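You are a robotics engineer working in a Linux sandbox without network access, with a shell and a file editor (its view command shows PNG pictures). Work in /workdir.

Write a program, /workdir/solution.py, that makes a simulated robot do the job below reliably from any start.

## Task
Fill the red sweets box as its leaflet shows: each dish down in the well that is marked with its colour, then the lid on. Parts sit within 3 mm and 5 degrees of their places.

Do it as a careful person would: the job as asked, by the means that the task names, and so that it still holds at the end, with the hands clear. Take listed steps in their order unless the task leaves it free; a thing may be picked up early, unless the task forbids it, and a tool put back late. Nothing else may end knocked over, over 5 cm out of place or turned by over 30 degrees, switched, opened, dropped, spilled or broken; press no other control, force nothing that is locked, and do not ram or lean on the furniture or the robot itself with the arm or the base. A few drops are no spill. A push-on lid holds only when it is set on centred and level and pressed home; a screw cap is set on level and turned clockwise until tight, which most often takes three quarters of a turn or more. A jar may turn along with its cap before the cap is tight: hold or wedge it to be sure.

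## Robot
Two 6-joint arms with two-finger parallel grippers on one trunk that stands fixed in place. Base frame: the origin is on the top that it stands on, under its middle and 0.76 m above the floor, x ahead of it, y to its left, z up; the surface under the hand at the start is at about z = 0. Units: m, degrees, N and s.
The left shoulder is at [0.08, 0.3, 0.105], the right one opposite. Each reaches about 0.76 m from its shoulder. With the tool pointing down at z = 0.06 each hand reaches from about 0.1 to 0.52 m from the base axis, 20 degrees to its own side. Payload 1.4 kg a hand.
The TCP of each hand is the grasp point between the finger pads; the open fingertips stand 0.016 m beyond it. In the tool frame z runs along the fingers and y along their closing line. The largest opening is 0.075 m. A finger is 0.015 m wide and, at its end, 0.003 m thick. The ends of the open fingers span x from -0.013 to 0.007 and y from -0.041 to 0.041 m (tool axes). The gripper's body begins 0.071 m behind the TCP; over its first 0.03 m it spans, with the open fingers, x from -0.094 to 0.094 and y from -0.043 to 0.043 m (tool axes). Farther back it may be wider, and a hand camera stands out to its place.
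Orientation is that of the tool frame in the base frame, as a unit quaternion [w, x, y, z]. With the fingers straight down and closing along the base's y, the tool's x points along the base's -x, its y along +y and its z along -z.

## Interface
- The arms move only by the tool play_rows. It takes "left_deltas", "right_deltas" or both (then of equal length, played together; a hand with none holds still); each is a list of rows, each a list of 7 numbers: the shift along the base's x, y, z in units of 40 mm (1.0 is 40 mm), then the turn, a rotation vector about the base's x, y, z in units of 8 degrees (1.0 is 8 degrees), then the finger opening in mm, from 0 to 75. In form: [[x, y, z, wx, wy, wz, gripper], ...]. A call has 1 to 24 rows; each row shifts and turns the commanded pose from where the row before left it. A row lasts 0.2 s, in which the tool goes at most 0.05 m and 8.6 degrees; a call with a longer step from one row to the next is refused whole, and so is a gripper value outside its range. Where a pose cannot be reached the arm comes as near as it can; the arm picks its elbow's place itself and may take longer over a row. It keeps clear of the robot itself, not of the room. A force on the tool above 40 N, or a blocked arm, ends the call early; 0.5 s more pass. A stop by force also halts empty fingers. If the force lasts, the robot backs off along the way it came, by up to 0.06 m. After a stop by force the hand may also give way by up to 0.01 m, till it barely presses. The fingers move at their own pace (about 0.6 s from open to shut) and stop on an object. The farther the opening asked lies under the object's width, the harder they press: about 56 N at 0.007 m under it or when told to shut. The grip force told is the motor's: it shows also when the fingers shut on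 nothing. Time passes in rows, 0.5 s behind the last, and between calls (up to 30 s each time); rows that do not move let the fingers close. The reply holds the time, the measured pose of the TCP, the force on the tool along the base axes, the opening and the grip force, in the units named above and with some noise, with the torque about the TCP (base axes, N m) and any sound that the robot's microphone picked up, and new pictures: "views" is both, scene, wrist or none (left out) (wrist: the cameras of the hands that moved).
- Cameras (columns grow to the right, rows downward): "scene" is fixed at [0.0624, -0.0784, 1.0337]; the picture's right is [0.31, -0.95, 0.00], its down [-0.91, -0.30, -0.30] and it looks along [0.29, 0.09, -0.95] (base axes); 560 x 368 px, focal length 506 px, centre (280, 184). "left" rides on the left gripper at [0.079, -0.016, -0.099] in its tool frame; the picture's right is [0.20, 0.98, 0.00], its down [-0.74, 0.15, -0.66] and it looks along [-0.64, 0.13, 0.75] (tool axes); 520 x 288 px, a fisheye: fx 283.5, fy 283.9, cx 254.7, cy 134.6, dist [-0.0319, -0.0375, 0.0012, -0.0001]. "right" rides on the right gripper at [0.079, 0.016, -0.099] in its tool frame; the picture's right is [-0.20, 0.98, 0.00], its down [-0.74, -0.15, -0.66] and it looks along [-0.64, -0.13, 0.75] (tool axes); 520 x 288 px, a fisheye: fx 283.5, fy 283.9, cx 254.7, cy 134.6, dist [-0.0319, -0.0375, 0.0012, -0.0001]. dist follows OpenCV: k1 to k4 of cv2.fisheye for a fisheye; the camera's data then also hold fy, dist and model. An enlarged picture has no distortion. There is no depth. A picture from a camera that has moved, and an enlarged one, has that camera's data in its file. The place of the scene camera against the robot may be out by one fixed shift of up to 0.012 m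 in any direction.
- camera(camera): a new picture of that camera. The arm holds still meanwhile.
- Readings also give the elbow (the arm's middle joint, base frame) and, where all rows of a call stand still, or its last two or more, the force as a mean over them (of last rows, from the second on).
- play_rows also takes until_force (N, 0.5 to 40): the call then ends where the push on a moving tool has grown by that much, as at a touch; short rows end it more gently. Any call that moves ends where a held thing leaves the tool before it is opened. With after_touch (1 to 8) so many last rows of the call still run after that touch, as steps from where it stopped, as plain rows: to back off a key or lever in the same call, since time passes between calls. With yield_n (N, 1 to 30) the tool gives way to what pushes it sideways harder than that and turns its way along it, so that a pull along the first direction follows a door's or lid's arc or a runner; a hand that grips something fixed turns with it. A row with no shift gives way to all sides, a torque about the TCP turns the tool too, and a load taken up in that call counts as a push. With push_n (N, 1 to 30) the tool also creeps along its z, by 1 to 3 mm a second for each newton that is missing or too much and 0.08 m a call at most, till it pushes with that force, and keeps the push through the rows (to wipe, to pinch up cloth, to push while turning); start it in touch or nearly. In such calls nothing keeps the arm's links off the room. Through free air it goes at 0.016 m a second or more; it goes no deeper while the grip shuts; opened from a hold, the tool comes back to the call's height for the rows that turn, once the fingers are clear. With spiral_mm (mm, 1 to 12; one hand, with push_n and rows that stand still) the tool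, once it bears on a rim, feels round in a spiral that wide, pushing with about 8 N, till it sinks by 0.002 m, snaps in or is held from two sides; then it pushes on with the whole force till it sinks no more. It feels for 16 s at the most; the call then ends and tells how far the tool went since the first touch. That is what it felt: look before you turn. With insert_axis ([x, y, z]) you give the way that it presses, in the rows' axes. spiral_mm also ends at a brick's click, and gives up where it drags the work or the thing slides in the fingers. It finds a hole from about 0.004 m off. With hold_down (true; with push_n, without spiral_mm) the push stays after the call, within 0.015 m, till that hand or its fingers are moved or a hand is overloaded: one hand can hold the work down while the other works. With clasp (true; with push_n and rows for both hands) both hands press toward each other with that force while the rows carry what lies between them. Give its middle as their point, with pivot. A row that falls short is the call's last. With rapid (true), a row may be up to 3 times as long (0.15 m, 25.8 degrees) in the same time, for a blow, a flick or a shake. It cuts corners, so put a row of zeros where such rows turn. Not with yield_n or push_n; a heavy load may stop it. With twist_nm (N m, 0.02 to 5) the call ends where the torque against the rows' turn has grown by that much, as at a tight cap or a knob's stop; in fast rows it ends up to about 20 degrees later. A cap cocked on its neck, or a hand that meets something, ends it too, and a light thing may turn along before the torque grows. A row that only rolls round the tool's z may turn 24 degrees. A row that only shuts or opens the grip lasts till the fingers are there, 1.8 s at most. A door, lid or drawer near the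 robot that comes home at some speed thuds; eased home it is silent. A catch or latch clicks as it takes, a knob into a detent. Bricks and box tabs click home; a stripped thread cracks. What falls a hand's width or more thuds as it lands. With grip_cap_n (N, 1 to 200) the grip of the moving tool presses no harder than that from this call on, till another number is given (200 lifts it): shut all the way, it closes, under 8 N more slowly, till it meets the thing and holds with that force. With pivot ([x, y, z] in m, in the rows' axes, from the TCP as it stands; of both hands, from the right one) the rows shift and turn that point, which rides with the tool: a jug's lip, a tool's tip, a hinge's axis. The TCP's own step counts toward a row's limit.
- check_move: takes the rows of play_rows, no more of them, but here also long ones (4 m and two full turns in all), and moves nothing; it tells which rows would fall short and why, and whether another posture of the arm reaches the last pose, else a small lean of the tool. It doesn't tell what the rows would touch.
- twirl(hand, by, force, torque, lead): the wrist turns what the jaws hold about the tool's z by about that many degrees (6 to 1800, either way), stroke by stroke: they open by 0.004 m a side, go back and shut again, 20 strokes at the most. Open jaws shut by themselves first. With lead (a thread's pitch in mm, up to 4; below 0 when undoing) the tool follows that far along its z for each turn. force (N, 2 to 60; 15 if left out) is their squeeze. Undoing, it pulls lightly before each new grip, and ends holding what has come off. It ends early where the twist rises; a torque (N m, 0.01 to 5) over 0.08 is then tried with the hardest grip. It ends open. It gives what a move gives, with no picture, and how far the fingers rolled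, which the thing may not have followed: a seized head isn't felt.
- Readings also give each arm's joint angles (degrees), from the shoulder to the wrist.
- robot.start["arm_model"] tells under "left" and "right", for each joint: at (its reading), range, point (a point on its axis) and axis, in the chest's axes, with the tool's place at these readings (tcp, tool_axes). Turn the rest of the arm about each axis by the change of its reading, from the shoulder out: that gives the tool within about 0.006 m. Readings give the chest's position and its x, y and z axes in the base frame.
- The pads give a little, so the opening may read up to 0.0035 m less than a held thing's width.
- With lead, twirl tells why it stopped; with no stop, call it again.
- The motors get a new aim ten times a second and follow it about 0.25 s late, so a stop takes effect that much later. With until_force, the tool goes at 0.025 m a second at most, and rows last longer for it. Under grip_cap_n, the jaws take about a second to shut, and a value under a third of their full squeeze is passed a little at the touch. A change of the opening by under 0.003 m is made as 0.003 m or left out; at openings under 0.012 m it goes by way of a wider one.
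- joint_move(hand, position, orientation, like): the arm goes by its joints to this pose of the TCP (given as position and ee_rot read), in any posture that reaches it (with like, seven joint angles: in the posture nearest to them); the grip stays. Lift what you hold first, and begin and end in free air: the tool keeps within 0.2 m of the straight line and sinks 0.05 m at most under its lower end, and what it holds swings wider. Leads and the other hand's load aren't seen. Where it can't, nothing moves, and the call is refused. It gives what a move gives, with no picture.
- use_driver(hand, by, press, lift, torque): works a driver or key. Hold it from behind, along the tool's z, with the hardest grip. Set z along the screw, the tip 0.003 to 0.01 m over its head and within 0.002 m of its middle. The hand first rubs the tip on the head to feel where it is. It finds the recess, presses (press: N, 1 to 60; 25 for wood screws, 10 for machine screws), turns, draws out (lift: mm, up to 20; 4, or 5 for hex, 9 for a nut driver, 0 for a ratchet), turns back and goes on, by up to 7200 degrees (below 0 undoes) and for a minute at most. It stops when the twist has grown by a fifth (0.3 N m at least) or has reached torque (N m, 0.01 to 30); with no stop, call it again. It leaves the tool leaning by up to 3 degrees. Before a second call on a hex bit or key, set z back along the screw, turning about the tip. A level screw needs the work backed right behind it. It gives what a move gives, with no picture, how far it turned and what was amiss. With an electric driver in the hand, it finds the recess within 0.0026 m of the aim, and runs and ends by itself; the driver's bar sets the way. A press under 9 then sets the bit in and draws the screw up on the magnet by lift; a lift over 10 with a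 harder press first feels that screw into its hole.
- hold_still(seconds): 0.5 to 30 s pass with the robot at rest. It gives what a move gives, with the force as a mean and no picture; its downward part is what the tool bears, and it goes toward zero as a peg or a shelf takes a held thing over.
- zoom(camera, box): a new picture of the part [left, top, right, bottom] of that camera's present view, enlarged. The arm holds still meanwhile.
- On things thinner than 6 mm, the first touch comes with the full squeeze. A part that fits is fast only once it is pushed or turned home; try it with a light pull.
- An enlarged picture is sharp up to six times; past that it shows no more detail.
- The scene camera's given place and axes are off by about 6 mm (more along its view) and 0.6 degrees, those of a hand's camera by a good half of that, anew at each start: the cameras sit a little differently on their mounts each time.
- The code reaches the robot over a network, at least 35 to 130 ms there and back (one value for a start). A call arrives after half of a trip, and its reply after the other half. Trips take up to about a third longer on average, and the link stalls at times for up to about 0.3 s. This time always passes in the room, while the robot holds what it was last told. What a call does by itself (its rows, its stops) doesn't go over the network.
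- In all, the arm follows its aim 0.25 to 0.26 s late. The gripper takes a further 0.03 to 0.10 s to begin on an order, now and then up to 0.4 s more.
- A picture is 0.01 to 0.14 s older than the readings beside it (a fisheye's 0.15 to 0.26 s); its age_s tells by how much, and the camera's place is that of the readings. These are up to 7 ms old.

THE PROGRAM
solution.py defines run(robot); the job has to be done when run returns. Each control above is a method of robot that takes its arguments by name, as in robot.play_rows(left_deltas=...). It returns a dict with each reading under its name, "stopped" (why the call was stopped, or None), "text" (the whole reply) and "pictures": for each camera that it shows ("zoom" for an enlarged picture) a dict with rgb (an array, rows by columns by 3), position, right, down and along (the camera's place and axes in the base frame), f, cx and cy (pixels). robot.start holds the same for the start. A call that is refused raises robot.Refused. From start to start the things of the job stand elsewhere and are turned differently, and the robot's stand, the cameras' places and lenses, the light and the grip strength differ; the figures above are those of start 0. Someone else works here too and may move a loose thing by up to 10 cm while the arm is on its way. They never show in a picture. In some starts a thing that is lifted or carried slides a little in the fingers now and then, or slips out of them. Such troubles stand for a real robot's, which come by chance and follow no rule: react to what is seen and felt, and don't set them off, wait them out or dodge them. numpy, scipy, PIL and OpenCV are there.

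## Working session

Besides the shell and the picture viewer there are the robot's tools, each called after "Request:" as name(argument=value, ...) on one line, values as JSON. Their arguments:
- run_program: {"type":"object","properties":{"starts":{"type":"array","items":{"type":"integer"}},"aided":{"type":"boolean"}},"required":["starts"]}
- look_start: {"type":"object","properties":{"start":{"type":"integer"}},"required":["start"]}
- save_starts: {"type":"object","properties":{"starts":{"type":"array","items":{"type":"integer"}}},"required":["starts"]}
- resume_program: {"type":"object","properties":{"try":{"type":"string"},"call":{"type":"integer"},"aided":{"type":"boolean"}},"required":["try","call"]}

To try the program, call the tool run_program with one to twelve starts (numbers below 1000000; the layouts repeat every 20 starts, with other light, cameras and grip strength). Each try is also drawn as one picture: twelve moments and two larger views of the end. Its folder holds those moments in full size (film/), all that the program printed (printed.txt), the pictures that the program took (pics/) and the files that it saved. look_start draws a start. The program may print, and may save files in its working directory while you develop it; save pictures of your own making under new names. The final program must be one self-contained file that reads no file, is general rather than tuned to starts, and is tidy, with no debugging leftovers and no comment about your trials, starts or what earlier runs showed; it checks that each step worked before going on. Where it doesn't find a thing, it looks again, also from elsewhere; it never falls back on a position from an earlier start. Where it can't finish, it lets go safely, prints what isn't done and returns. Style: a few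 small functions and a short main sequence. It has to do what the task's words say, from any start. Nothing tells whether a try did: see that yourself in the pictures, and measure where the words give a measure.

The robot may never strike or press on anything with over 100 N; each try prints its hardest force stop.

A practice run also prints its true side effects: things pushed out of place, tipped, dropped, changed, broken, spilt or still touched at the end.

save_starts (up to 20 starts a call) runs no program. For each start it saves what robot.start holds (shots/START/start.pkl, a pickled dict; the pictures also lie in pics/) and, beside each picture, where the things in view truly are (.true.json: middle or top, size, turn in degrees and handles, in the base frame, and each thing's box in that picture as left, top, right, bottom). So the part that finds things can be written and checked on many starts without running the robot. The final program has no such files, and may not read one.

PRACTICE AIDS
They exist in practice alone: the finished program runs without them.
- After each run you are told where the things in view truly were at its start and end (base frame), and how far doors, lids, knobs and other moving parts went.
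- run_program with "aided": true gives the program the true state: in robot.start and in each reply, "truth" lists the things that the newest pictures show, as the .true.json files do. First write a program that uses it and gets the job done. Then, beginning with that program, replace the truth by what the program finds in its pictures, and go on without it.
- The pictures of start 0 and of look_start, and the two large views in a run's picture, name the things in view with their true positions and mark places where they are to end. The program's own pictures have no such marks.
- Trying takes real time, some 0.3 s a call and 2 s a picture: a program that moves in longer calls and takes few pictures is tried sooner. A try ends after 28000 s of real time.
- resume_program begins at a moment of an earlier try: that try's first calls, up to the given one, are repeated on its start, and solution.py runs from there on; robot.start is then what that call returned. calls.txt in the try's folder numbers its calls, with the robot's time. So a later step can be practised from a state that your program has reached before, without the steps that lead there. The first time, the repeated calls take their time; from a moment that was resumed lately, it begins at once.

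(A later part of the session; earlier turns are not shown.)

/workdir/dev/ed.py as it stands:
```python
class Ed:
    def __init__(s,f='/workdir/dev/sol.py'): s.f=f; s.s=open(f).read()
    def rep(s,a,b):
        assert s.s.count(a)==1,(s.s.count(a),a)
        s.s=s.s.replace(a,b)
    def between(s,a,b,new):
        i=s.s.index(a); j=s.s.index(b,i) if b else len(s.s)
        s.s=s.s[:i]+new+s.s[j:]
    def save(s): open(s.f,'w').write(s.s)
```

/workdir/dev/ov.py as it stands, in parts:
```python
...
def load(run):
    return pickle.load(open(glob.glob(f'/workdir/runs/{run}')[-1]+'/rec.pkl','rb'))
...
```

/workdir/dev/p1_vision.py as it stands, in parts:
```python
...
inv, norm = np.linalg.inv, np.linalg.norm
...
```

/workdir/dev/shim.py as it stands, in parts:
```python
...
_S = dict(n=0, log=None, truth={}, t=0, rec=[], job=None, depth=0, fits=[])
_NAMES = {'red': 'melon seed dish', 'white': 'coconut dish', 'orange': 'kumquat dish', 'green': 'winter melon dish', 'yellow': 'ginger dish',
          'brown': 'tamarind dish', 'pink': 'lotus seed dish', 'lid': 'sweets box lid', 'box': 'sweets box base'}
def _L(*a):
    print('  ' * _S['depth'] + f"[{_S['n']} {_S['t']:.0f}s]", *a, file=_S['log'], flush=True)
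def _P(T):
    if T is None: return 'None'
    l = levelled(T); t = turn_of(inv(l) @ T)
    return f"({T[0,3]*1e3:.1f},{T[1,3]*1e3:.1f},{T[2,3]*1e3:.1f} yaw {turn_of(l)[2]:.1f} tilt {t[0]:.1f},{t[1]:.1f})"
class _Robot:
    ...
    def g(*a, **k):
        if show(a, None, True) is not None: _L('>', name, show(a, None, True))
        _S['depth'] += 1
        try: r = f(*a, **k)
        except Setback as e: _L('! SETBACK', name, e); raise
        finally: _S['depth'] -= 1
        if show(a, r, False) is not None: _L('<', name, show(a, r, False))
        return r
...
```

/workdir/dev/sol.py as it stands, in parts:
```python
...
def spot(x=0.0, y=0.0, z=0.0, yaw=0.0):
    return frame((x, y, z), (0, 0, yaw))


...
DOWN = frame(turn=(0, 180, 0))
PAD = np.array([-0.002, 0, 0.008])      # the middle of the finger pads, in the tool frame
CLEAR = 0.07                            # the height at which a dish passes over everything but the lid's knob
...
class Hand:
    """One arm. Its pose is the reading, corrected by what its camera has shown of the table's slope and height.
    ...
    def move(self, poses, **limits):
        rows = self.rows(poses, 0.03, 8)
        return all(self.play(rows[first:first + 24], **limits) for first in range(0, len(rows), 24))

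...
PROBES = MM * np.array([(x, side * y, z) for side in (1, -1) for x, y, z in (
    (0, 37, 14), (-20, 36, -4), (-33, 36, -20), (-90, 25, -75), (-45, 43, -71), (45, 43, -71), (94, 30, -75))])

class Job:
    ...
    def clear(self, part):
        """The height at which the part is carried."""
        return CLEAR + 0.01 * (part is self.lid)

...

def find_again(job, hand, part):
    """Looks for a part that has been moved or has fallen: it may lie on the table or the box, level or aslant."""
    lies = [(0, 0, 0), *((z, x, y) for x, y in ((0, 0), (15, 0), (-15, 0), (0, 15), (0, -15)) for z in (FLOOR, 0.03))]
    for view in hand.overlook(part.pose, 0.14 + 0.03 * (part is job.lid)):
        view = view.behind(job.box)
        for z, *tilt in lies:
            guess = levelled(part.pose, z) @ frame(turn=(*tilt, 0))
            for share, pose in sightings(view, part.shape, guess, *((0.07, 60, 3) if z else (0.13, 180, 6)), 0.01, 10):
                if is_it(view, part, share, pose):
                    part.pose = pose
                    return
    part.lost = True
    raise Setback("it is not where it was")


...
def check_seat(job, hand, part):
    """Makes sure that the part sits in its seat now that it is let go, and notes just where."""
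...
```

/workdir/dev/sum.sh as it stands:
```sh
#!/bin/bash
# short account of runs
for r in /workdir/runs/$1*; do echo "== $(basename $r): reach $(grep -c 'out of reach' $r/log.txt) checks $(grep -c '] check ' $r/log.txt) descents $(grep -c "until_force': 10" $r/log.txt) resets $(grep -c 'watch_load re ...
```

Request:
run_program(starts=[3,4,7,9,10,11,13,15], aided=true)

```text
start 3: the program ran to its end; ended at 331 s after 289 calls; force stops 0; side effects: none; picture: runs/013_start3/film.png
truly, at the start (base frame, m): sweets box base middle [0.307, 0.005, 0.011], turned -4.0 degrees; coconut dish middle [0.205, 0.2, 0.015], turned -92.0 degrees; melon seed dish middle [0.448, 0.199, 0.015], turned -84.0 degrees; winter melon dish middle [0.193, 0.319, 0.015], turned 157.0 degrees; kumquat dish middle [0.339, 0.2, 0.015], turned -85.0 degrees; tamarind dish middle [0.332, 0.33, 0.015], turned -67.0 degrees; ginger dish middle [0.433, 0.351, 0.015], turned -77.0 degrees; lotus seed dish middle [0.492, -0.165, 0.023], turned -84.0 degrees; sweets box lid middle [0.301, -0.318, 0.041], turned -95.0 degrees; sweets box leaflet middle [0.614, 0.115, 0.133], turned -89.0 degrees
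truly, at the end (base frame, m): sweets box base middle [0.307, 0.005, 0.011], turned -4.0 degrees; coconut dish middle [0.311, 0.069, 0.027], turned -3.0 degrees; melon seed dish middle [0.254, 0.041, 0.027], turned 57.0 degrees; winter melon dish middle [0.249, -0.022, 0.027], turned 116.0 degrees; kumquat dish middle [0.303, -0.058, 0.027], turned 176.0 degrees; tamarind dish middle [0.36, -0.031, 0.027], turned -124.0 degrees; ginger dish middle [0.364, 0.034, 0.027], turned -64.0 degrees; lotus seed dish middle [0.307, 0.005, 0.035], turned -64.0 degrees; sweets box lid middle [0.306, 0.005, 0.053], turned -64.0 degrees
The box is filled and closed.
calls 289 cpu 31

start 4: the program ran to its end; ended at 311 s after 310 calls; force stops 0; side effects: none; picture: runs/013_start4/film.png
truly, at the start (base frame, m): sweets box base middle [0.355, 0.0, 0.011], turned -90.0 degrees; coconut dish middle [0.169, 0.092, 0.015], turned -32.0 degrees; melon seed dish middle [0.455, 0.198, 0.015], turned -95.0 degrees; winter melon dish middle [0.17, 0.305, 0.015], turned -93.0 degrees; kumquat dish middle [0.289, 0.201, 0.015], turned -107.0 degrees; tamarind dish middle [0.33, 0.353, 0.015], turned -91.0 degrees; ginger dish middle [0.445, 0.365, 0.015], turned -85.0 degrees; lotus seed dish middle [0.47, -0.165, 0.023], turned -80.0 degrees; sweets box lid middle [0.319, -0.277, 0.041], turned -88.0 degrees; sweets box leaflet middle [0.615, 0.065, 0.133], turned -90.0 degrees
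truly, at the end (base frame, m): sweets box base middle [0.355, 0.0, 0.011], turned -90.0 degrees; coconut dish middle [0.419, 0.0, 0.027], turned -90.0 degrees; melon seed dish middle [0.387, 0.055, 0.027], turned -30.0 degrees; winter melon dish middle [0.323, 0.056, 0.027], turned 30.0 degrees; kumquat dish middle [0.29, 0.0, 0.027], turned 90.0 degrees; tamarind dish middle [0.323, -0.056, 0.027], turned 150.0 degrees; ginger dish middle [0.388, -0.055, 0.027], turned -150.0 degrees; lotus seed dish middle [0.355, -0.001, 0.035], turned -90.0 degrees; sweets box lid middle [0.354, -0.001, 0.053], turned -30.0 degrees
green: the fingers do not get round it
The box is filled and closed.
calls 310 cpu 28

start 7: the program ran to its end; ended at 382 s after 365 calls; force stops 0; side effects: none; picture: runs/013_start7/film.png
truly, at the start (base frame, m): sweets box base middle [0.355, 0.0, 0.011], turned -90.0 degrees; coconut dish middle [0.213, 0.269, 0.015], turned -163.0 degrees; melon seed dish middle [0.441, 0.191, 0.015], turned -86.0 degrees; winter melon dish middle [0.173, 0.384, 0.015], turned -159.0 degrees; kumquat dish middle [0.364, 0.207, 0.015], turned -89.0 degrees; tamarind dish middle [0.339, 0.348, 0.015], turned -94.0 degrees; ginger dish middle [0.491, 0.352, 0.015], turned -105.0 degrees; lotus seed dish middle [0.471, -0.165, 0.023], turned -81.0 degrees; sweets box lid middle [0.302, -0.291, 0.041], turned -97.0 degrees; sweets box leaflet middle [0.626, 0.024, 0.133], turned -92.0 degrees
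truly, at the end (base frame, m): sweets box base middle [0.355, 0.0, 0.011], turned -90.0 degrees; coconut dish middle [0.419, 0.0, 0.027], turned -91.0 degrees; melon seed dish middle [0.387, 0.056, 0.027], turned -30.0 degrees; winter melon dish middle [0.324, 0.056, 0.027], turned 30.0 degrees; kumquat dish middle [0.292, 0.0, 0.027], turned 90.0 degrees; tamarind dish middle [0.322, -0.055, 0.027], turned 150.0 degrees; ginger dish middle [0.386, -0.056, 0.027], turned -150.0 degrees; lotus seed dish middle [0.355, 0.0, 0.035], turned -90.0 degrees; sweets box lid middle [0.354, -0.001, 0.053], turned -30.0 degrees
green: it does not go down
The box is filled and closed.
calls 365 cpu 31

start 9: the program ran to its end; ended at 312 s after 264 calls; force stops 0; side effects: none; picture: runs/013_start9/film.png
truly, at the start (base frame, m): sweets box base middle [0.355, 0.0, 0.011], turned -90.0 degrees; coconut dish middle [0.159, 0.048, 0.015], turned 92.0 degrees; melon seed dish middle [0.435, 0.199, 0.015], turned -90.0 degrees; winter melon dish middle [0.207, 0.324, 0.015], turned 143.0 degrees; kumquat dish middle [0.349, 0.23, 0.015], turned -79.0 degrees; tamarind dish middle [0.212, 0.197, 0.015], turned -100.0 degrees; ginger dish middle [0.464, 0.323, 0.015], turned -89.0 degrees; lotus seed dish middle [0.47, -0.165, 0.023], turned -80.0 degrees; sweets box lid middle [0.293, -0.315, 0.041], turned -89.0 degrees; sweets box leaflet middle [0.629, 0.045, 0.133], turned -87.0 degrees
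truly, at the end (base frame, m): sweets box base middle [0.355, 0.0, 0.011], turned -90.0 degrees; coconut dish middle [0.419, -0.001, 0.027], turned -90.0 degrees; melon seed dish middle [0.387, 0.056, 0.027], turned -30.0 degrees; winter melon dish middle [0.323, 0.055, 0.027], turned 30.0 degrees; kumquat dish middle [0.291, 0.001, 0.027], turned 90.0 degrees; tamarind dish middle [0.323, -0.056, 0.027], turned 150.0 degrees; ginger dish middle [0.387, -0.055, 0.027], turned -150.0 degrees; lotus seed dish middle [0.355, -0.001, 0.035], turned -90.0 degrees; sweets box lid middle [0.354, -0.001, 0.053], turned -30.0 degrees
The box is filled and closed.
calls 264 cpu 24

start 10: the program ran to its end; ended at 300 s after 267 calls; force stops 0; side effects: none; picture: runs/013_start10/film.png
truly, at the start (base frame, m): sweets box base middle [0.261, 0.037, 0.011], turned 1.0 degrees; coconut dish middle [0.202, 0.229, 0.015], turned -31.0 degrees; melon seed dish middle [0.438, 0.237, 0.015], turned -89.0 degrees; kumquat dish middle [0.305, 0.236, 0.015], turned -90.0 degrees; tamarind dish middle [0.291, 0.391, 0.015], turned -83.0 degrees; ginger dish middle [0.407, 0.369, 0.015], turned -111.0 degrees; lotus seed dish middle [0.443, -0.002, 0.023], turned -46.0 degrees; sweets box lid middle [0.304, -0.21, 0.041], turned -92.0 degrees; sweets box leaflet middle [0.628, 0.122, 0.133], turned -87.0 degrees
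truly, at the end (base frame, m): sweets box base middle [0.261, 0.037, 0.011], turned 1.0 degrees; coconut dish middle [0.26, 0.101, 0.027], turned 1.0 degrees; melon seed dish middle [0.205, 0.068, 0.027], turned 61.0 degrees; winter melon dish middle [0.205, 0.004, 0.027], turned 121.0 degrees; kumquat dish middle [0.261, -0.028, 0.027], turned -179.0 degrees; tamarind dish middle [0.317, 0.005, 0.027], turned -119.0 degrees; ginger dish middle [0.315, 0.07, 0.027], turned -59.0 degrees; lotus seed dish middle [0.261, 0.036, 0.035], turned -59.0 degrees; sweets box lid middle [0.26, 0.037, 0.053], turned -59.0 degrees
The box is filled and closed.
calls 267 cpu 25

start 11: the program ran to its end; ended at 317 s after 268 calls; force stops 0; side effects: none; picture: runs/013_start11/film.png
truly, at the start (base frame, m): sweets box base middle [0.355, 0.0, 0.011], turned -90.0 degrees; coconut dish middle [0.179, 0.113, 0.015], turned -8.0 degrees; melon seed dish middle [0.45, 0.206, 0.015], turned -89.0 degrees; winter melon dish middle [0.265, 0.325, 0.015], turned -90.0 degrees; kumquat dish middle [0.345, 0.204, 0.015], turned -87.0 degrees; tamarind dish middle [0.167, 0.231, 0.015], turned 69.0 degrees; ginger dish middle [0.51, 0.348, 0.015], turned -87.0 degrees; lotus seed dish middle [0.47, -0.165, 0.023], turned -80.0 degrees; sweets box lid middle [0.237, -0.278, 0.041], turned -95.0 degrees; sweets box leaflet middle [0.622, 0.047, 0.133], turned -88.0 degrees
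truly, at the end (base frame, m): sweets box base middle [0.355, 0.0, 0.011], turned -90.0 degrees; coconut dish middle [0.419, -0.001, 0.027], turned -90.0 degrees; melon seed dish middle [0.387, 0.056, 0.027], turned -30.0 degrees; winter melon dish middle [0.323, 0.056, 0.027], turned 30.0 degrees; kumquat dish middle [0.292, 0.0, 0.027], turned 90.0 degrees; tamarind dish middle [0.322, -0.055, 0.027], turned 150.0 degrees; ginger dish middle [0.388, -0.055, 0.027], turned -150.0 degrees; lotus seed dish middle [0.355, 0.0, 0.035], turned -90.0 degrees; sweets box lid middle [0.354, -0.001, 0.053], turned -30.0 degrees
white: it slipped out of the fingers
The box is filled and closed.
calls 268 cpu 32

start 13: the program ran to its end; ended at 322 s after 254 calls; force stops 0; side effects: none; picture: runs/013_start13/film.png
truly, at the start (base frame, m): sweets box base middle [0.355, 0.0, 0.011], turned -90.0 degrees; coconut dish middle [0.152, 0.05, 0.015], turned -159.0 degrees; melon seed dish middle [0.437, 0.197, 0.015], turned -99.0 degrees; winter melon dish middle [0.233, 0.281, 0.015], turned -103.0 degrees; kumquat dish middle [0.355, 0.19, 0.015], turned -88.0 degrees; tamarind dish middle [0.352, 0.346, 0.015], turned -103.0 degrees; ginger dish middle [0.503, 0.328, 0.015], turned -71.0 degrees; lotus seed dish middle [0.47, -0.165, 0.023], turned -80.0 degrees; sweets box lid middle [0.284, -0.295, 0.041], turned -97.0 degrees; sweets box leaflet middle [0.628, 0.022, 0.133], turned -90.0 degrees; dining chair middle [0.55, 0.403, -0.342], turned 0.0 degrees
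truly, at the end (base frame, m): sweets box base middle [0.355, 0.0, 0.011], turned -90.0 degrees; coconut dish middle [0.419, 0.0, 0.027], turned -90.0 degrees; melon seed dish middle [0.387, 0.055, 0.027], turned -29.0 degrees; winter melon dish middle [0.323, 0.056, 0.027], turned 30.0 degrees; kumquat dish middle [0.291, 0.0, 0.027], turned 90.0 degrees; tamarind dish middle [0.322, -0.055, 0.027], turned 150.0 degrees; ginger dish middle [0.387, -0.055, 0.027], turned -150.0 degrees; lotus seed dish middle [0.354, 0.0, 0.035], turned -90.0 degrees; sweets box lid middle [0.355, -0.001, 0.053], turned -30.0 degrees
The box is filled and closed.
calls 254 cpu 28

start 15: the program ran to its end; ended at 378 s after 307 calls; force stops 0; side effects: none; picture: runs/013_start15/film.png
truly, at the start (base frame, m): sweets box base middle [0.355, 0.0, 0.011], turned -90.0 degrees; coconut dish middle [0.192, 0.235, 0.015], turned -26.0 degrees; melon seed dish middle [0.439, 0.201, 0.015], turned -87.0 degrees; winter melon dish middle [0.187, 0.35, 0.015], turned 149.0 degrees; kumquat dish middle [0.354, 0.203, 0.015], turned -96.0 degrees; tamarind dish middle [0.32, 0.326, 0.015], turned -87.0 degrees; ginger dish middle [0.431, 0.33, 0.015], turned -84.0 degrees; lotus seed dish middle [0.47, -0.165, 0.023], turned -80.0 degrees; sweets box lid middle [0.284, -0.285, 0.041], turned -86.0 degrees; sweets box leaflet middle [0.62, 0.038, 0.133], turned -90.0 degrees
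truly, at the end (base frame, m): sweets box base middle [0.355, 0.0, 0.011], turned -90.0 degrees; coconut dish middle [0.419, 0.0, 0.027], turned -89.0 degrees; melon seed dish middle [0.387, 0.055, 0.027], turned -30.0 degrees; winter melon dish middle [0.323, 0.056, 0.027], turned 30.0 degrees; kumquat dish middle [0.291, 0.001, 0.027], turned 90.0 degrees; tamarind dish middle [0.322, -0.055, 0.027], turned 150.0 degrees; ginger dish middle [0.387, -0.056, 0.027], turned -150.0 degrees; lotus seed dish middle [0.355, -0.001, 0.035], turned -90.0 degrees; sweets box lid middle [0.354, 0.001, 0.053], turned -30.0 degrees
The box is filled and closed.
calls 307 cpu 36
```

```bash
cd /workdir; dev/sum.sh 013; f() { n=$(grep -n "SETBACK bring" runs/$1/log.txt | head -1 | cut -d: -f1); sed -n "$((n-$2)),$((n+$3))p" runs/$1/log.txt | cut -c1-250 | sed 's/^ *//'; echo; }; f 013_start4 14 8; sed -n '/> bring green/,/SETBACK bring/p' runs/013_start7/log.txt | grep -E "REL|until_force': 10|plan|reset" | head -40 | sed -E 's/^ *//; s/sight box True \([^)]*\)//; s/\(\[0.355.*//' | cut -c1-200
```

```text
== 013_start10: reach 0 checks 1 descents 8 resets 10 picks 9
== 013_start11: reach 0 checks 2 descents 8 resets 11 picks 10
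[49 66s] ! SETBACK bring it slipped out of the fingers
[54 72s] < find_again ('(180.7,107.0,1.4 yaw 82.9 tilt -1.2,0.9)', {'name': 'coconut dish', 'centre': [0.179, 0.11, 0.015], 'size'
== 013_start13: reach 0 checks 0 descents 8 resets 11 picks 9
== 013_start15: reach 0 checks 3 descents 8 resets 10 picks 9
[106 155s] < find_again ('(246.4,256.5,-0.4 yaw 89.7 tilt -0.6,-1.3)', {'name': 'coconut dish', 'centre': [0.246, 0.247, 0.015], '
== 013_start3: reach 0 checks 5 descents 8 resets 12 picks 9
[37 61s] < find_again ('(448.4,195.9,0.7 yaw 3.4 tilt 0.2,-0.8)', {'name': 'melon seed dish', 'centre': [0.448, 0.199, 0.015], 'si
== 013_start4: reach 1 checks 34 descents 8 resets 10 picks 10
[115 123s] ! SETBACK bring the fingers do not get round it
== 013_start7: reach 0 checks 3 descents 14 resets 11 picks 10
[206 211s] ! SETBACK bring it does not go down
== 013_start9: reach 0 checks 0 descents 8 resets 10 picks 9
[106 112s] check left hand would fall short: row 8 (row 8: the arm would meet the robot's body; short by 0.056 m and 0.0 degrees; no clear posture 
[107 112s] check left hand would fall short: row 7 (row 7: the arm would meet the robot's body; short by 0.059 m and 0.0 degrees; no clear posture 
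[108 112s] < plan left direct=True grasp yaw 90 lean 30 goal (-32.1,55.7,12.0 yaw 120.0 tilt 0.0,0.0)
[109 118s] left 24 rows d [-30.2 256.5  32.5] [  5.4  18.5 154.3] -> [259.2 264.2 129. ] F [0.7, 0.7, -0.6] gap 0.0684  
[110 120s] left 7 rows d [-89.4  50.8 -23.1] [-3.4  2.2 22.1] -> [171.1 314.9 106.7] F [0.9, 0.3, 1.1] gap 0.0684  
[111 120s] sight green True (174.1,300.1,4.3 yaw -3.3 tilt -0.2,0.2) shares 0.69 1.00 0.74 0.70 0.60  ([0.17, 0.305, 0.015], -3.0, 0)
[111 120s] is_it green True rim 1.00 1.00 [-0.3, 0.57, -0.32]
[111 120s] > pick_up 
[111 120s] > steer 
[112 120s] sight green True (174.4,300.0,4.5 yaw -3.0 tilt -0.3,0.2) shares 1.00  ([0.17, 0.305, 0.015], -3.0, 0)
[113 122s] left 2 rows d [  3.6 -12.5 -36.7] [ 0.3  0.1 -0.1] -> [174.2 300.9  73.4] F [2.1, 1.9, 2.5] gap 0.068 {'until_force': 15} 
[114 122s] sight green True (173.7,299.8,4.0 yaw -3.5 tilt -0.5,0.4) shares 1.00  ([0.17, 0.305, 0.015], -3.0, 0)
[115 123s] left 2 rows d [ -0.2   1.4 -33.9] [ 0.2  0.3 -0.6] -> [174.3 300.7  73. ] F [1.1, 1.0, 1.7] gap 0.068 {'until_force': 12}  left hand out of reach, approached as far as the arm can: row 1 (row 1: the arm would meet the robot's body; sho
[115 123s] ! SETBACK pick_up the fingers do not get round it
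[115 123s] ! SETBACK bring the fingers do not get round it
[115 123s] > bring green
[116 123s] check left hand would fall short: row 3 (row 3: the arm would meet the robot's body; short by 0.044 m and 0.0 degrees; no clear posture 
[117 123s] check left hand would fall short: row 8 (row 8: the arm would meet the robot's body; short by 0.052 m and 0.0 degrees; no clear posture 
[118 123s] check left hand would fall short: row 3 (row 3: the arm would meet the robot's body; short by 0.051 m and 0.0 degrees; no clear posture 
[119 123s] check left hand would fall short: row 8 (row 8: the arm would meet the robot's body; short by 0.05 m and 0.0 degrees; no clear posture r
[120 123s] check left hand would fall short: row 3 (row 3: the arm would meet the robot's body; short by 0.041 m and 0.0 degrees; no clear posture 
[121 123s] check left hand would fall short: row 8 (row 8: the arm would meet the robot's body; short by 0.054 m and 0.0 degrees; no clear posture 
[122 123s] check left hand would fall short: row 3 (row 3: the arm would meet the robot's body; short by 0.057 m and 0.0 degrees; no clear posture 

[121 152s] < plan left direct=True grasp yaw 90 lean 10 goal (-32.1,55.7,12.0 yaw 120.0 tilt 0.0,0.0)
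[128 159s] < plan left direct=True grasp yaw 90 lean 20 goal (-32.1,55.7,12.0 yaw 120.0 tilt 0.0,0.0)
[137 168s] < watch_load reset (173.7,382.6,70.9 yaw -70.3 tilt -0.8,1.7)
[140 174s]  shares 0.95 REL (4.5,3.1,51.9 yaw -0.1 tilt 1.6,-0.2) [0.317, 0.058, 0.079] t1 
[142 175s]  shares 0.97 REL (-0.7,0.8,58.9 yaw -0.1 tilt 0.3,0.1) [0.322, 0.054, 0.087] t0 
[144 177s]  shares 0.94 REL (-0.1,-0.8,35.9 yaw -0.3 tilt -0.2,0.1) [0.323, 0.056, 0.063] t0 
[145 177s]  shares 0.93 REL (0.1,-0.9,35.4 yaw -0.3 tilt -0.2,0.1) [0.323, 0.056, 0.063] t0 
[147 179s]  shares 0.90 REL (1.5,-0.8,17.1 yaw -0.2 tilt -0.1,-0.4) [0.322, 0.057, 0.043] t0 
[149 180s]  shares 0.87 REL (0.8,-0.9,14.3 yaw -0.2 tilt -0.1,-0.3) [0.323, 0.056, 0.04] t0 
[151 181s]  shares 0.88 REL (-1.7,-1.0,12.9 yaw -0.3 tilt -0.4,0.6) [0.324, 0.055, 0.041] t1 
[153 182s]  shares 0.87 REL (-0.4,0.3,16.9 yaw 0.3 tilt 0.3,-0.4) [0.322, 0.055, 0.043] t0 
[154 183s] left 1 rows d [  0.    0.  -18.9] [-0.  0. -0.] -> [331.2  59.1  54.1] F [0.4, 0.2, 0.2] gap 0.0556 {'until_force': 10} stopped in row 1 (left hand): the force on the tool changed by as muc
[155 183s]  shares 0.87 REL (-0.1,-1.7,6.8 yaw 0.3 tilt -0.6,-0.2) [0.324, 0.056, 0.032] t1 
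[157 184s]  shares 0.84 0.84 0.84 0.84 0.63 REL (0.1,-0.5,12.3 yaw 0.4 tilt -0.2,-0.6) [0.323, 0.056, 0.037] t1 
[159 185s]  shares 0.91 REL (0.1,0.8,13.8 yaw 0.4 tilt 0.4,-0.0) [0.322, 0.055, 0.04] t0 
[160 187s] left 1 rows d [  0.    0.  -15.8] [-0. -0.  0.] -> [331.1  58.6  53.4] F [-0.2, 0.8, 0.0] gap 0.0556 {'until_force': 10} stopped in row 1 (left hand): the force on the tool changed by as mu
[161 187s]  shares 0.89 REL (-1.4,-1.0,5.7 yaw 0.4 tilt -0.4,0.4) [0.324, 0.055, 0.032] t1 
[163 188s]  shares 0.87 REL (-0.7,-0.2,11.4 yaw 0.4 tilt -0.2,-0.0) [0.323, 0.055, 0.037] t1 
[165 189s]  shares 0.89 REL (-1.5,0.3,12.8 yaw -0.2 tilt 0.1,0.5) [0.323, 0.055, 0.04] t0 
[167 190s]  shares 0.91 REL (0.7,-2.3,18.1 yaw -0.2 tilt 0.4,0.0) [0.324, 0.057, 0.045] t0 
[168 192s] left 1 rows d [  0.    0.  -20.2] [-0.  0. -0.] -> [331.4  60.9  52.3] F [-1.1, -0.9, 1.3] gap 0.0556 {'until_force': 10} stopped in row 1 (left hand): the force on the tool changed by as m
[169 192s]  shares 0.84 0.84 0.84 0.84 0.84 REL (1.1,-2.1,5.8 yaw 0.2 tilt 0.1,0.4) [0.324, 0.057, 0.031] t1 
[171 193s]  shares 0.87 REL (3.2,-2.8,10.6 yaw -0.2 tilt 0.2,-0.2) [0.323, 0.06, 0.037] t0 
[173 194s]  shares 0.88 REL (-0.5,1.0,14.5 yaw 0.3 tilt 0.2,0.0) [0.322, 0.054, 0.041] t0 
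[175 195s]  shares 0.91 REL (0.6,3.5,14.4 yaw -0.0 tilt 0.2,-0.2) [0.319, 0.054, 0.04] t0 
[177 196s]  shares 0.91 REL (1.0,3.6,13.8 yaw -0.0 tilt 0.2,-0.3) [0.319, 0.054, 0.04] t0 
[179 197s]  shares 0.89 REL (-1.6,2.8,12.8 yaw -0.2 tilt -0.1,0.6) [0.32, 0.053, 0.04] t1 
[181 198s]  shares 0.87 REL (-0.5,2.6,15.8 yaw -0.2 tilt -0.1,-0.2) [0.32, 0.054, 0.042] t0 
[182 199s] left 1 rows d [  0.    0.  -17.6] [-0. -0. -0.] -> [331.1  57.5  54.2] F [-1.6, -0.7, 6.3] gap 0.0556 {'until_force': 10} 
[183 199s]  shares 0.88 REL (-1.9,-1.2,6.9 yaw -0.1 tilt -1.6,0.4) [0.325, 0.055, 0.033] t2 
[185 200s]  shares 0.87 REL (-1.4,0.6,7.2 yaw 0.0 tilt -1.1,0.1) [0.322, 0.054, 0.034] t1 
[187 201s]  shares 0.91 REL (-1.9,2.9,10.9 yaw -0.1 tilt 0.5,-0.1) [0.321, 0.052, 0.039] t0 
[189 202s]  shares 0.89 REL (-2.8,1.0,16.0 yaw 0.1 tilt 0.7,-0.1) [0.324, 0.053, 0.043] t0 
[191 203s]  shares 0.87 REL (-1.5,-1.2,16.5 yaw 0.1 tilt -0.0,-0.1) [0.324, 0.055, 0.043] t0 
[193 204s]  shares 0.90 REL (-1.9,-1.8,13.4 yaw 0.0 tilt -0.2,0.4) [0.324, 0.055, 0.041] t1 
[195 205s]  shares 0.90 REL (-3.6,-0.6,16.6 yaw 0.0 tilt -0.3,0.0) [0.325, 0.053, 0.043] t1 
[196 206s] left 1 rows d [  0.    0.  -18.6] [-0. -0.  0.] -> [331.8  57.5  54.5] F [-0.4, -1.3, 0.1] gap 0.0556 {'until_force': 10} stopped in row 1 (left hand): the force on the tool changed by as m
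[197 206s]  shares 0.90 REL (-1.5,-1.2,6.3 yaw -0.1 tilt -1.2,-0.5) [0.324, 0.055, 0.033] t1 
[199 207s]  shares 0.87 REL (-3.2,-1.1,11.5 yaw -0.2 tilt -1.0,-0.2) [0.325, 0.053, 0.039] t1 
[201 208s]  shares 0.91 REL (1.5,1.3,17.1 yaw -0.0 tilt 0.5,-0.3) [0.32, 0.056, 0.043] t0 
```

View /workdir/runs/013_start7/film.png

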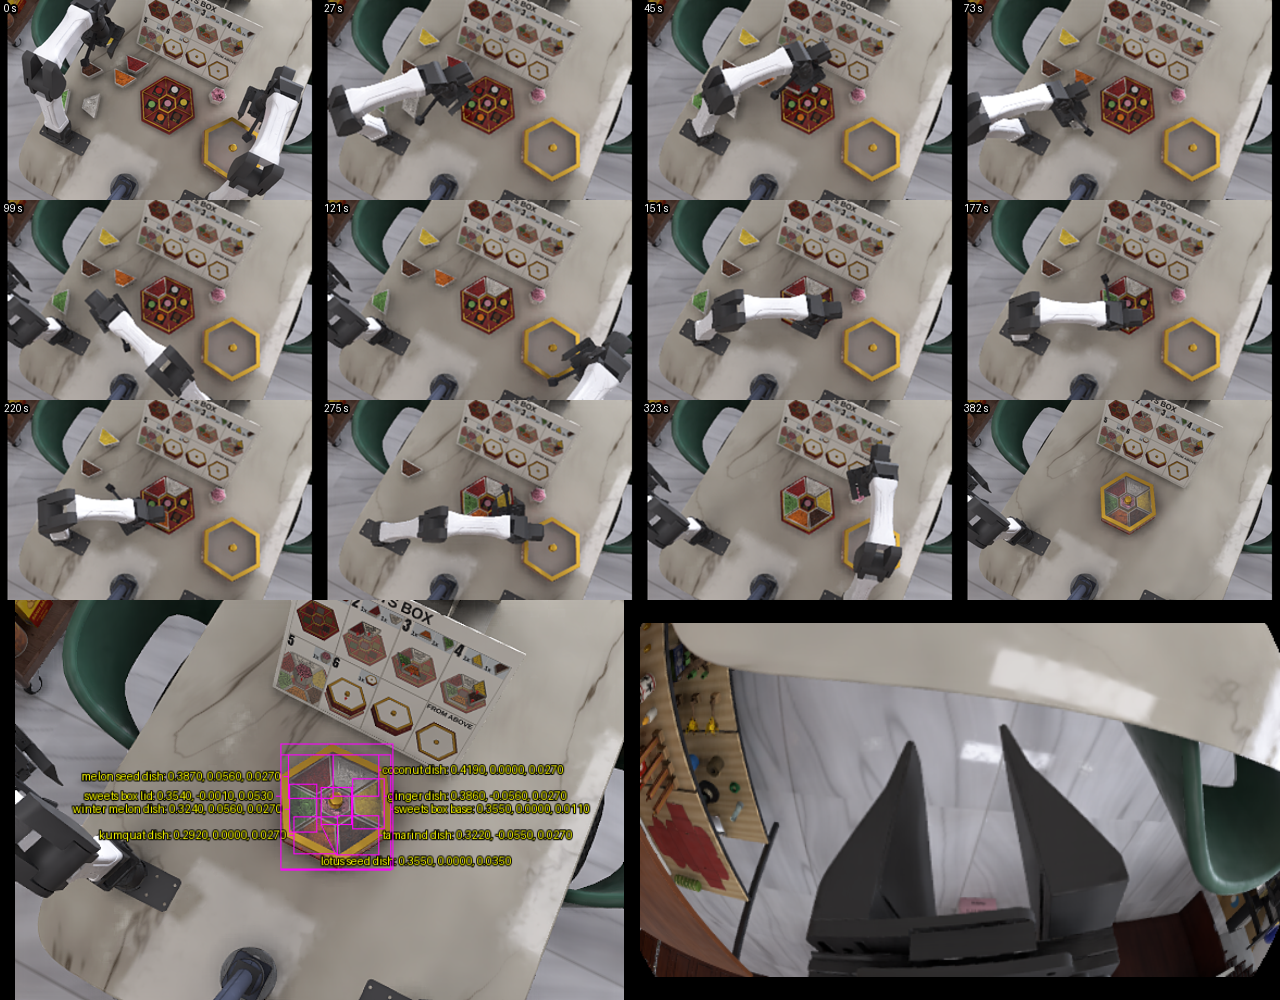

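```bash
cd /workdir/dev; python3 ov.py 013_start7 1.5 153 155 183 197; cat > t24.py <<'EOF'
from ev import *
rec=load(sys.argv[1]); 
class R: start=rec[0][2]
H=Hand(R,'left',1)
for name,a,r in rec:
    if name=='sight' and a['name']==sys.argv[2] and int(sys.argv[3])<=a['n']<=int(sys.argv[4]):
        tool=a['screens'][0][1]; g=inv(a['pose'])@tool
        print(a['n'],'finger origin in dish',g[:3,3]*1e3,'z axis',g[:3,2].round(2).tolist(),'x axis',g[:3,0].round(2).tolist())
EOF
python3 t24.py 013_start7 green 130 146; sed -n '/SETBACK bring/,$p' ../runs/013_start7/log.txt | grep -E "plan" | head -3
```

```text
130 finger origin in dish [-33.   -2.   97.8] z axis [0.02, -0.33, -0.94] x axis [-0.0, -0.95, 0.33]
131 finger origin in dish [-32.8  -2.9  97.8] z axis [0.02, -0.33, -0.94] x axis [-0.0, -0.94, 0.33]
133 finger origin in dish [-34.3  -1.6  61.1] z axis [0.02, -0.34, -0.94] x axis [-0.01, -0.94, 0.34]
137 finger origin in dish [-28.3   2.1  28.7] z axis [0.02, -0.32, -0.95] x axis [-0.01, -0.95, 0.32]
140 finger origin in dish [-28.2   2.2  28.4] z axis [0.02, -0.32, -0.95] x axis [-0.01, -0.95, 0.32]
142 finger origin in dish [-28.2   2.1  28.3] z axis [0.02, -0.32, -0.95] x axis [-0.01, -0.95, 0.32]
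144 finger origin in dish [-28.2   2.2  28.7] z axis [0.02, -0.31, -0.95] x axis [-0.01, -0.95, 0.31]
145 finger origin in dish [-28.2   2.2  28.9] z axis [0.02, -0.31, -0.95] x axis [-0.01, -0.95, 0.31]
  [213 221s] < plan left direct=True grasp yaw 90 lean 10 goal (-32.1,55.7,12.0 yaw 120.0 tilt 0.0,0.0)
  [239 241s] < plan left direct=True grasp yaw -90 lean 40 goal (32.2,-55.7,12.0 yaw -60.0 tilt 0.0,0.0)
  [276 275s] < plan left direct=True grasp yaw 90 lean -10 goal (-32.2,-55.7,12.0 yaw -120.0 tilt 0.0,0.0)
```

View /workdir/tmp/a.png

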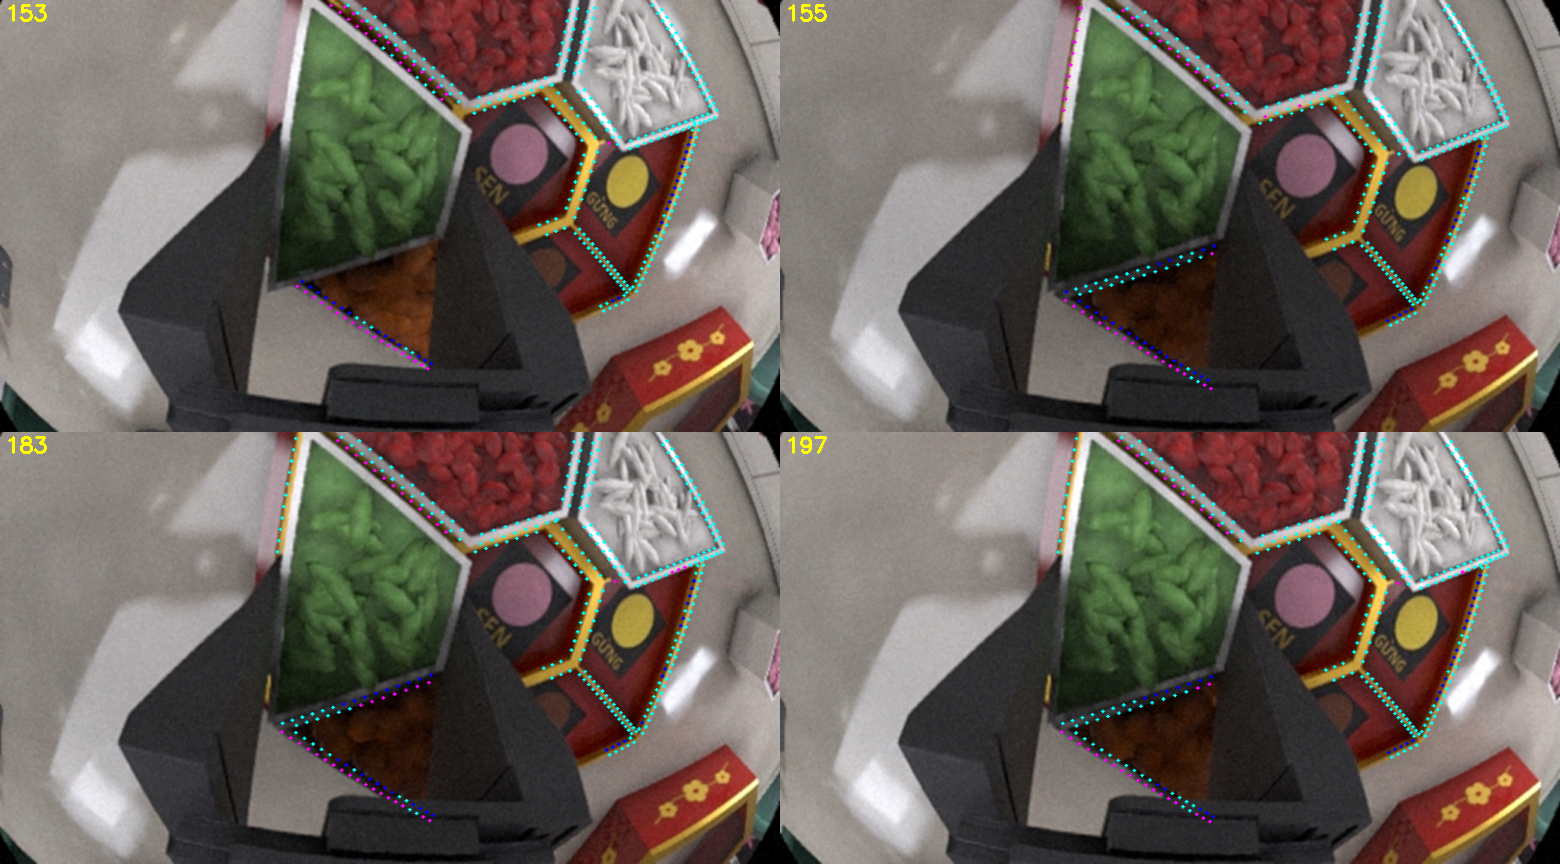

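```bash
cd /workdir/dev; cat > /tmp/e3.py <<'EOF'
import sys; sys.path.insert(0,'/workdir/dev')
from ed import *
e=Ed()
e.rep('''    (0, 37, 14), (-20, 36, -4), (-33, 36, -20), (-90, 25, -75), (-45, 43, -71), (45, 43, -71), (94, 30, -75))])''',
'''    (0, 37, 14), (-24, 36, -6), (-24, 31, -6), (-33, 36, -20), (-90, 25, -75), (-45, 43, -71), (45, 43, -71), (94, 30, -75))])''')
e.rep("PAD = np.array([-0.002, 0, 0.008])","PAD = np.array([-0.004, 0, 0.008])")
e.rep('''            find_again(job, hand, part)


def put_in''','''            find_again(job, hand, part)
            check_seat(job, hand, part)


def put_in''')
e.save()
EOF
python3 /tmp/e3.py; python3 tplan.py | sed 's/\[[0-9],[0-9]\]//g; s/<tilt0[^>]*>//g'
cat > drops.py <<'EOF'


# ======================= dev: injected drops =======================
_carry0 = carry
def carry(job, hand, part, place):
    rng = _S.setdefault('rng', np.random.default_rng(int(job.robot.start['pictures']['scene']['rgb'].sum()) + SEED))
    done = _S.setdefault('dropped', set())
    if part.name not in done and rng.random() < CHANCE:
        done.add(part.name)
        goal = spot(z=job.clear(part) - place[2, 3]) @ place @ inv(hand.load)
        route = hand.route(goal, goal[2, 3])
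        k = max(2, int(round(len(route) * rng.uniform(LOW, 1.0))))
        hand.move(route[:k])
        rest = route[k:] or [goal]
        job.robot.play_rows(**{f"{hand.name}_deltas": [[0.0] * 6 + [75.0]] * 3}, views="none")
        r = job.robot.play_rows(**{f"{hand.name}_deltas": [[0.0] * 6 + [0.0]] * 3}, views="none")
        t = job.robot.camera(camera="scene")
        _L('INJECTED DROP', part.name, k, len(route), _P(hand.pose @ hand.load), {a: b for a, b in _S['truth'].get(_NAMES[part.name]).items() if a in ('centre', 'yaw', 'tilt')})
        hand.move(rest)
    done.add(part.name)
    return _carry0(job, hand, part, place)
EOF
cat > build.sh <<'EOF'
#!/bin/bash
cd /workdir
if [ "$1" = final ]; then cp dev/sol.py solution.py
elif [ "$1" = drops ]; then (cat dev/sol.py dev/shim.py; echo "SEED, CHANCE, LOW = $2, $3, $4"; cat dev/drops.py) > solution.py
else cat dev/sol.py dev/shim.py > solution.py; fi
python3 -c "import solution" && echo built $1
EOF
./build.sh drops 0 0.5 0.45
```

```text
0 re:L-10 wh:R-20 or:L-0 gr:L-0 ye:L30 br:L-10 pi:R-10 li:R-20 2.5s
1 re:L-10 wh:L-20 or:L10(0.21,0.15)L-0 gr:L10 ye:L30 br:L-10 pi:R-10 li:R-20 2.6s
2 re:L-10 wh:L-20 or:L-0 gr:L-0 ye:L10(0.21,0.10)R-10 br:L-10 pi:R-10 li:R-20 3.4s
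3 re:L10 wh:L-0 or:L-10 gr:L-0 ye:L-10 br:L10 pi:R-10 li:R-10 1.9s
4 re:L-10 wh:L-20 or:L-0 gr:L10 ye:L30 br:L-10 pi:R-10 li:R-20 3.1s
5 re:L-10 wh:L-20 or:L-0 gr:L-0 ye:L30 br:L-10 pi:R-10 li:R-20 2.5s
6 re:L-10 wh:R-20 or:L-0 gr:L10 ye:L10(0.21,0.10)R-10 br:L-10 pi:R-10 li:R-20 2.6s
7 re:L-10 wh:L10(0.21,0.15)R-20 or:L-0 gr:L10 ye:L30 br:L-10 pi:R-10 li:R-20 2.4s
8 re:L-10 wh:L-20 or:L-0 gr:L-0 ye:L30 br:L-10 pi:R-10 li:R-20 2.0s
9 re:L-10 wh:L-0(0.18,0.05)R-20 or:L-0 gr:L10 ye:L30 br:L-10 pi:R-10 li:R-20 2.4s
10 re:L10 wh:L-0 or:L-0 gr:L-0 ye:L-0(0.42,0.30)L-0 br:L10 pi:L20 li:R-10 1.8s
11 re:L-10 wh:L-20 or:L-0 gr:L10 ye:L20 br:L-10 pi:R-10 li:R-20 2.4s
12 re:L-10 wh:L-20 or:L-0 gr:L-0 ye:L20 br:L-10 pi:R-10 li:R-20 1.8s
13 re:L-10 wh:R-20 or:L-0 gr:L10 ye:L10(0.21,0.10)R-10 br:L-10 pi:R-10 li:R-20 2.4s
14 re:L-10 wh:R-20 or:L-0 gr:L10 ye:L30 br:L-10 pi:R-10 li:R-20 2.3s
15 re:L-10 wh:L-20 or:L-0 gr:L10 ye:L30 br:L-10 pi:R-10 li:R-20 2.4s
16 re:L-10 wh:L-20 or:L-0 gr:L10 ye:L30 br:L-0(0.18,0.10)R10 pi:R-10 li:R-20 3.2s
17 re:L-10 wh:R-20 or:L-0 gr:L10 ye:L30 br:L-10 pi:R-10 li:R-20 2.4s
18 re:L-10 wh:L10(0.18,0.10)R-20 or:L-0 gr:L-0 ye:L30 br:L10(0.18,0.10)R10 pi:R-10 li:R-20 2.9s
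19 re:L-10 wh:L-20 or:L-0 gr:L10 ye:L30(0.21,0.10)R-10 br:L-10 pi:R-10 li:R-20 2.7s
built drops
```

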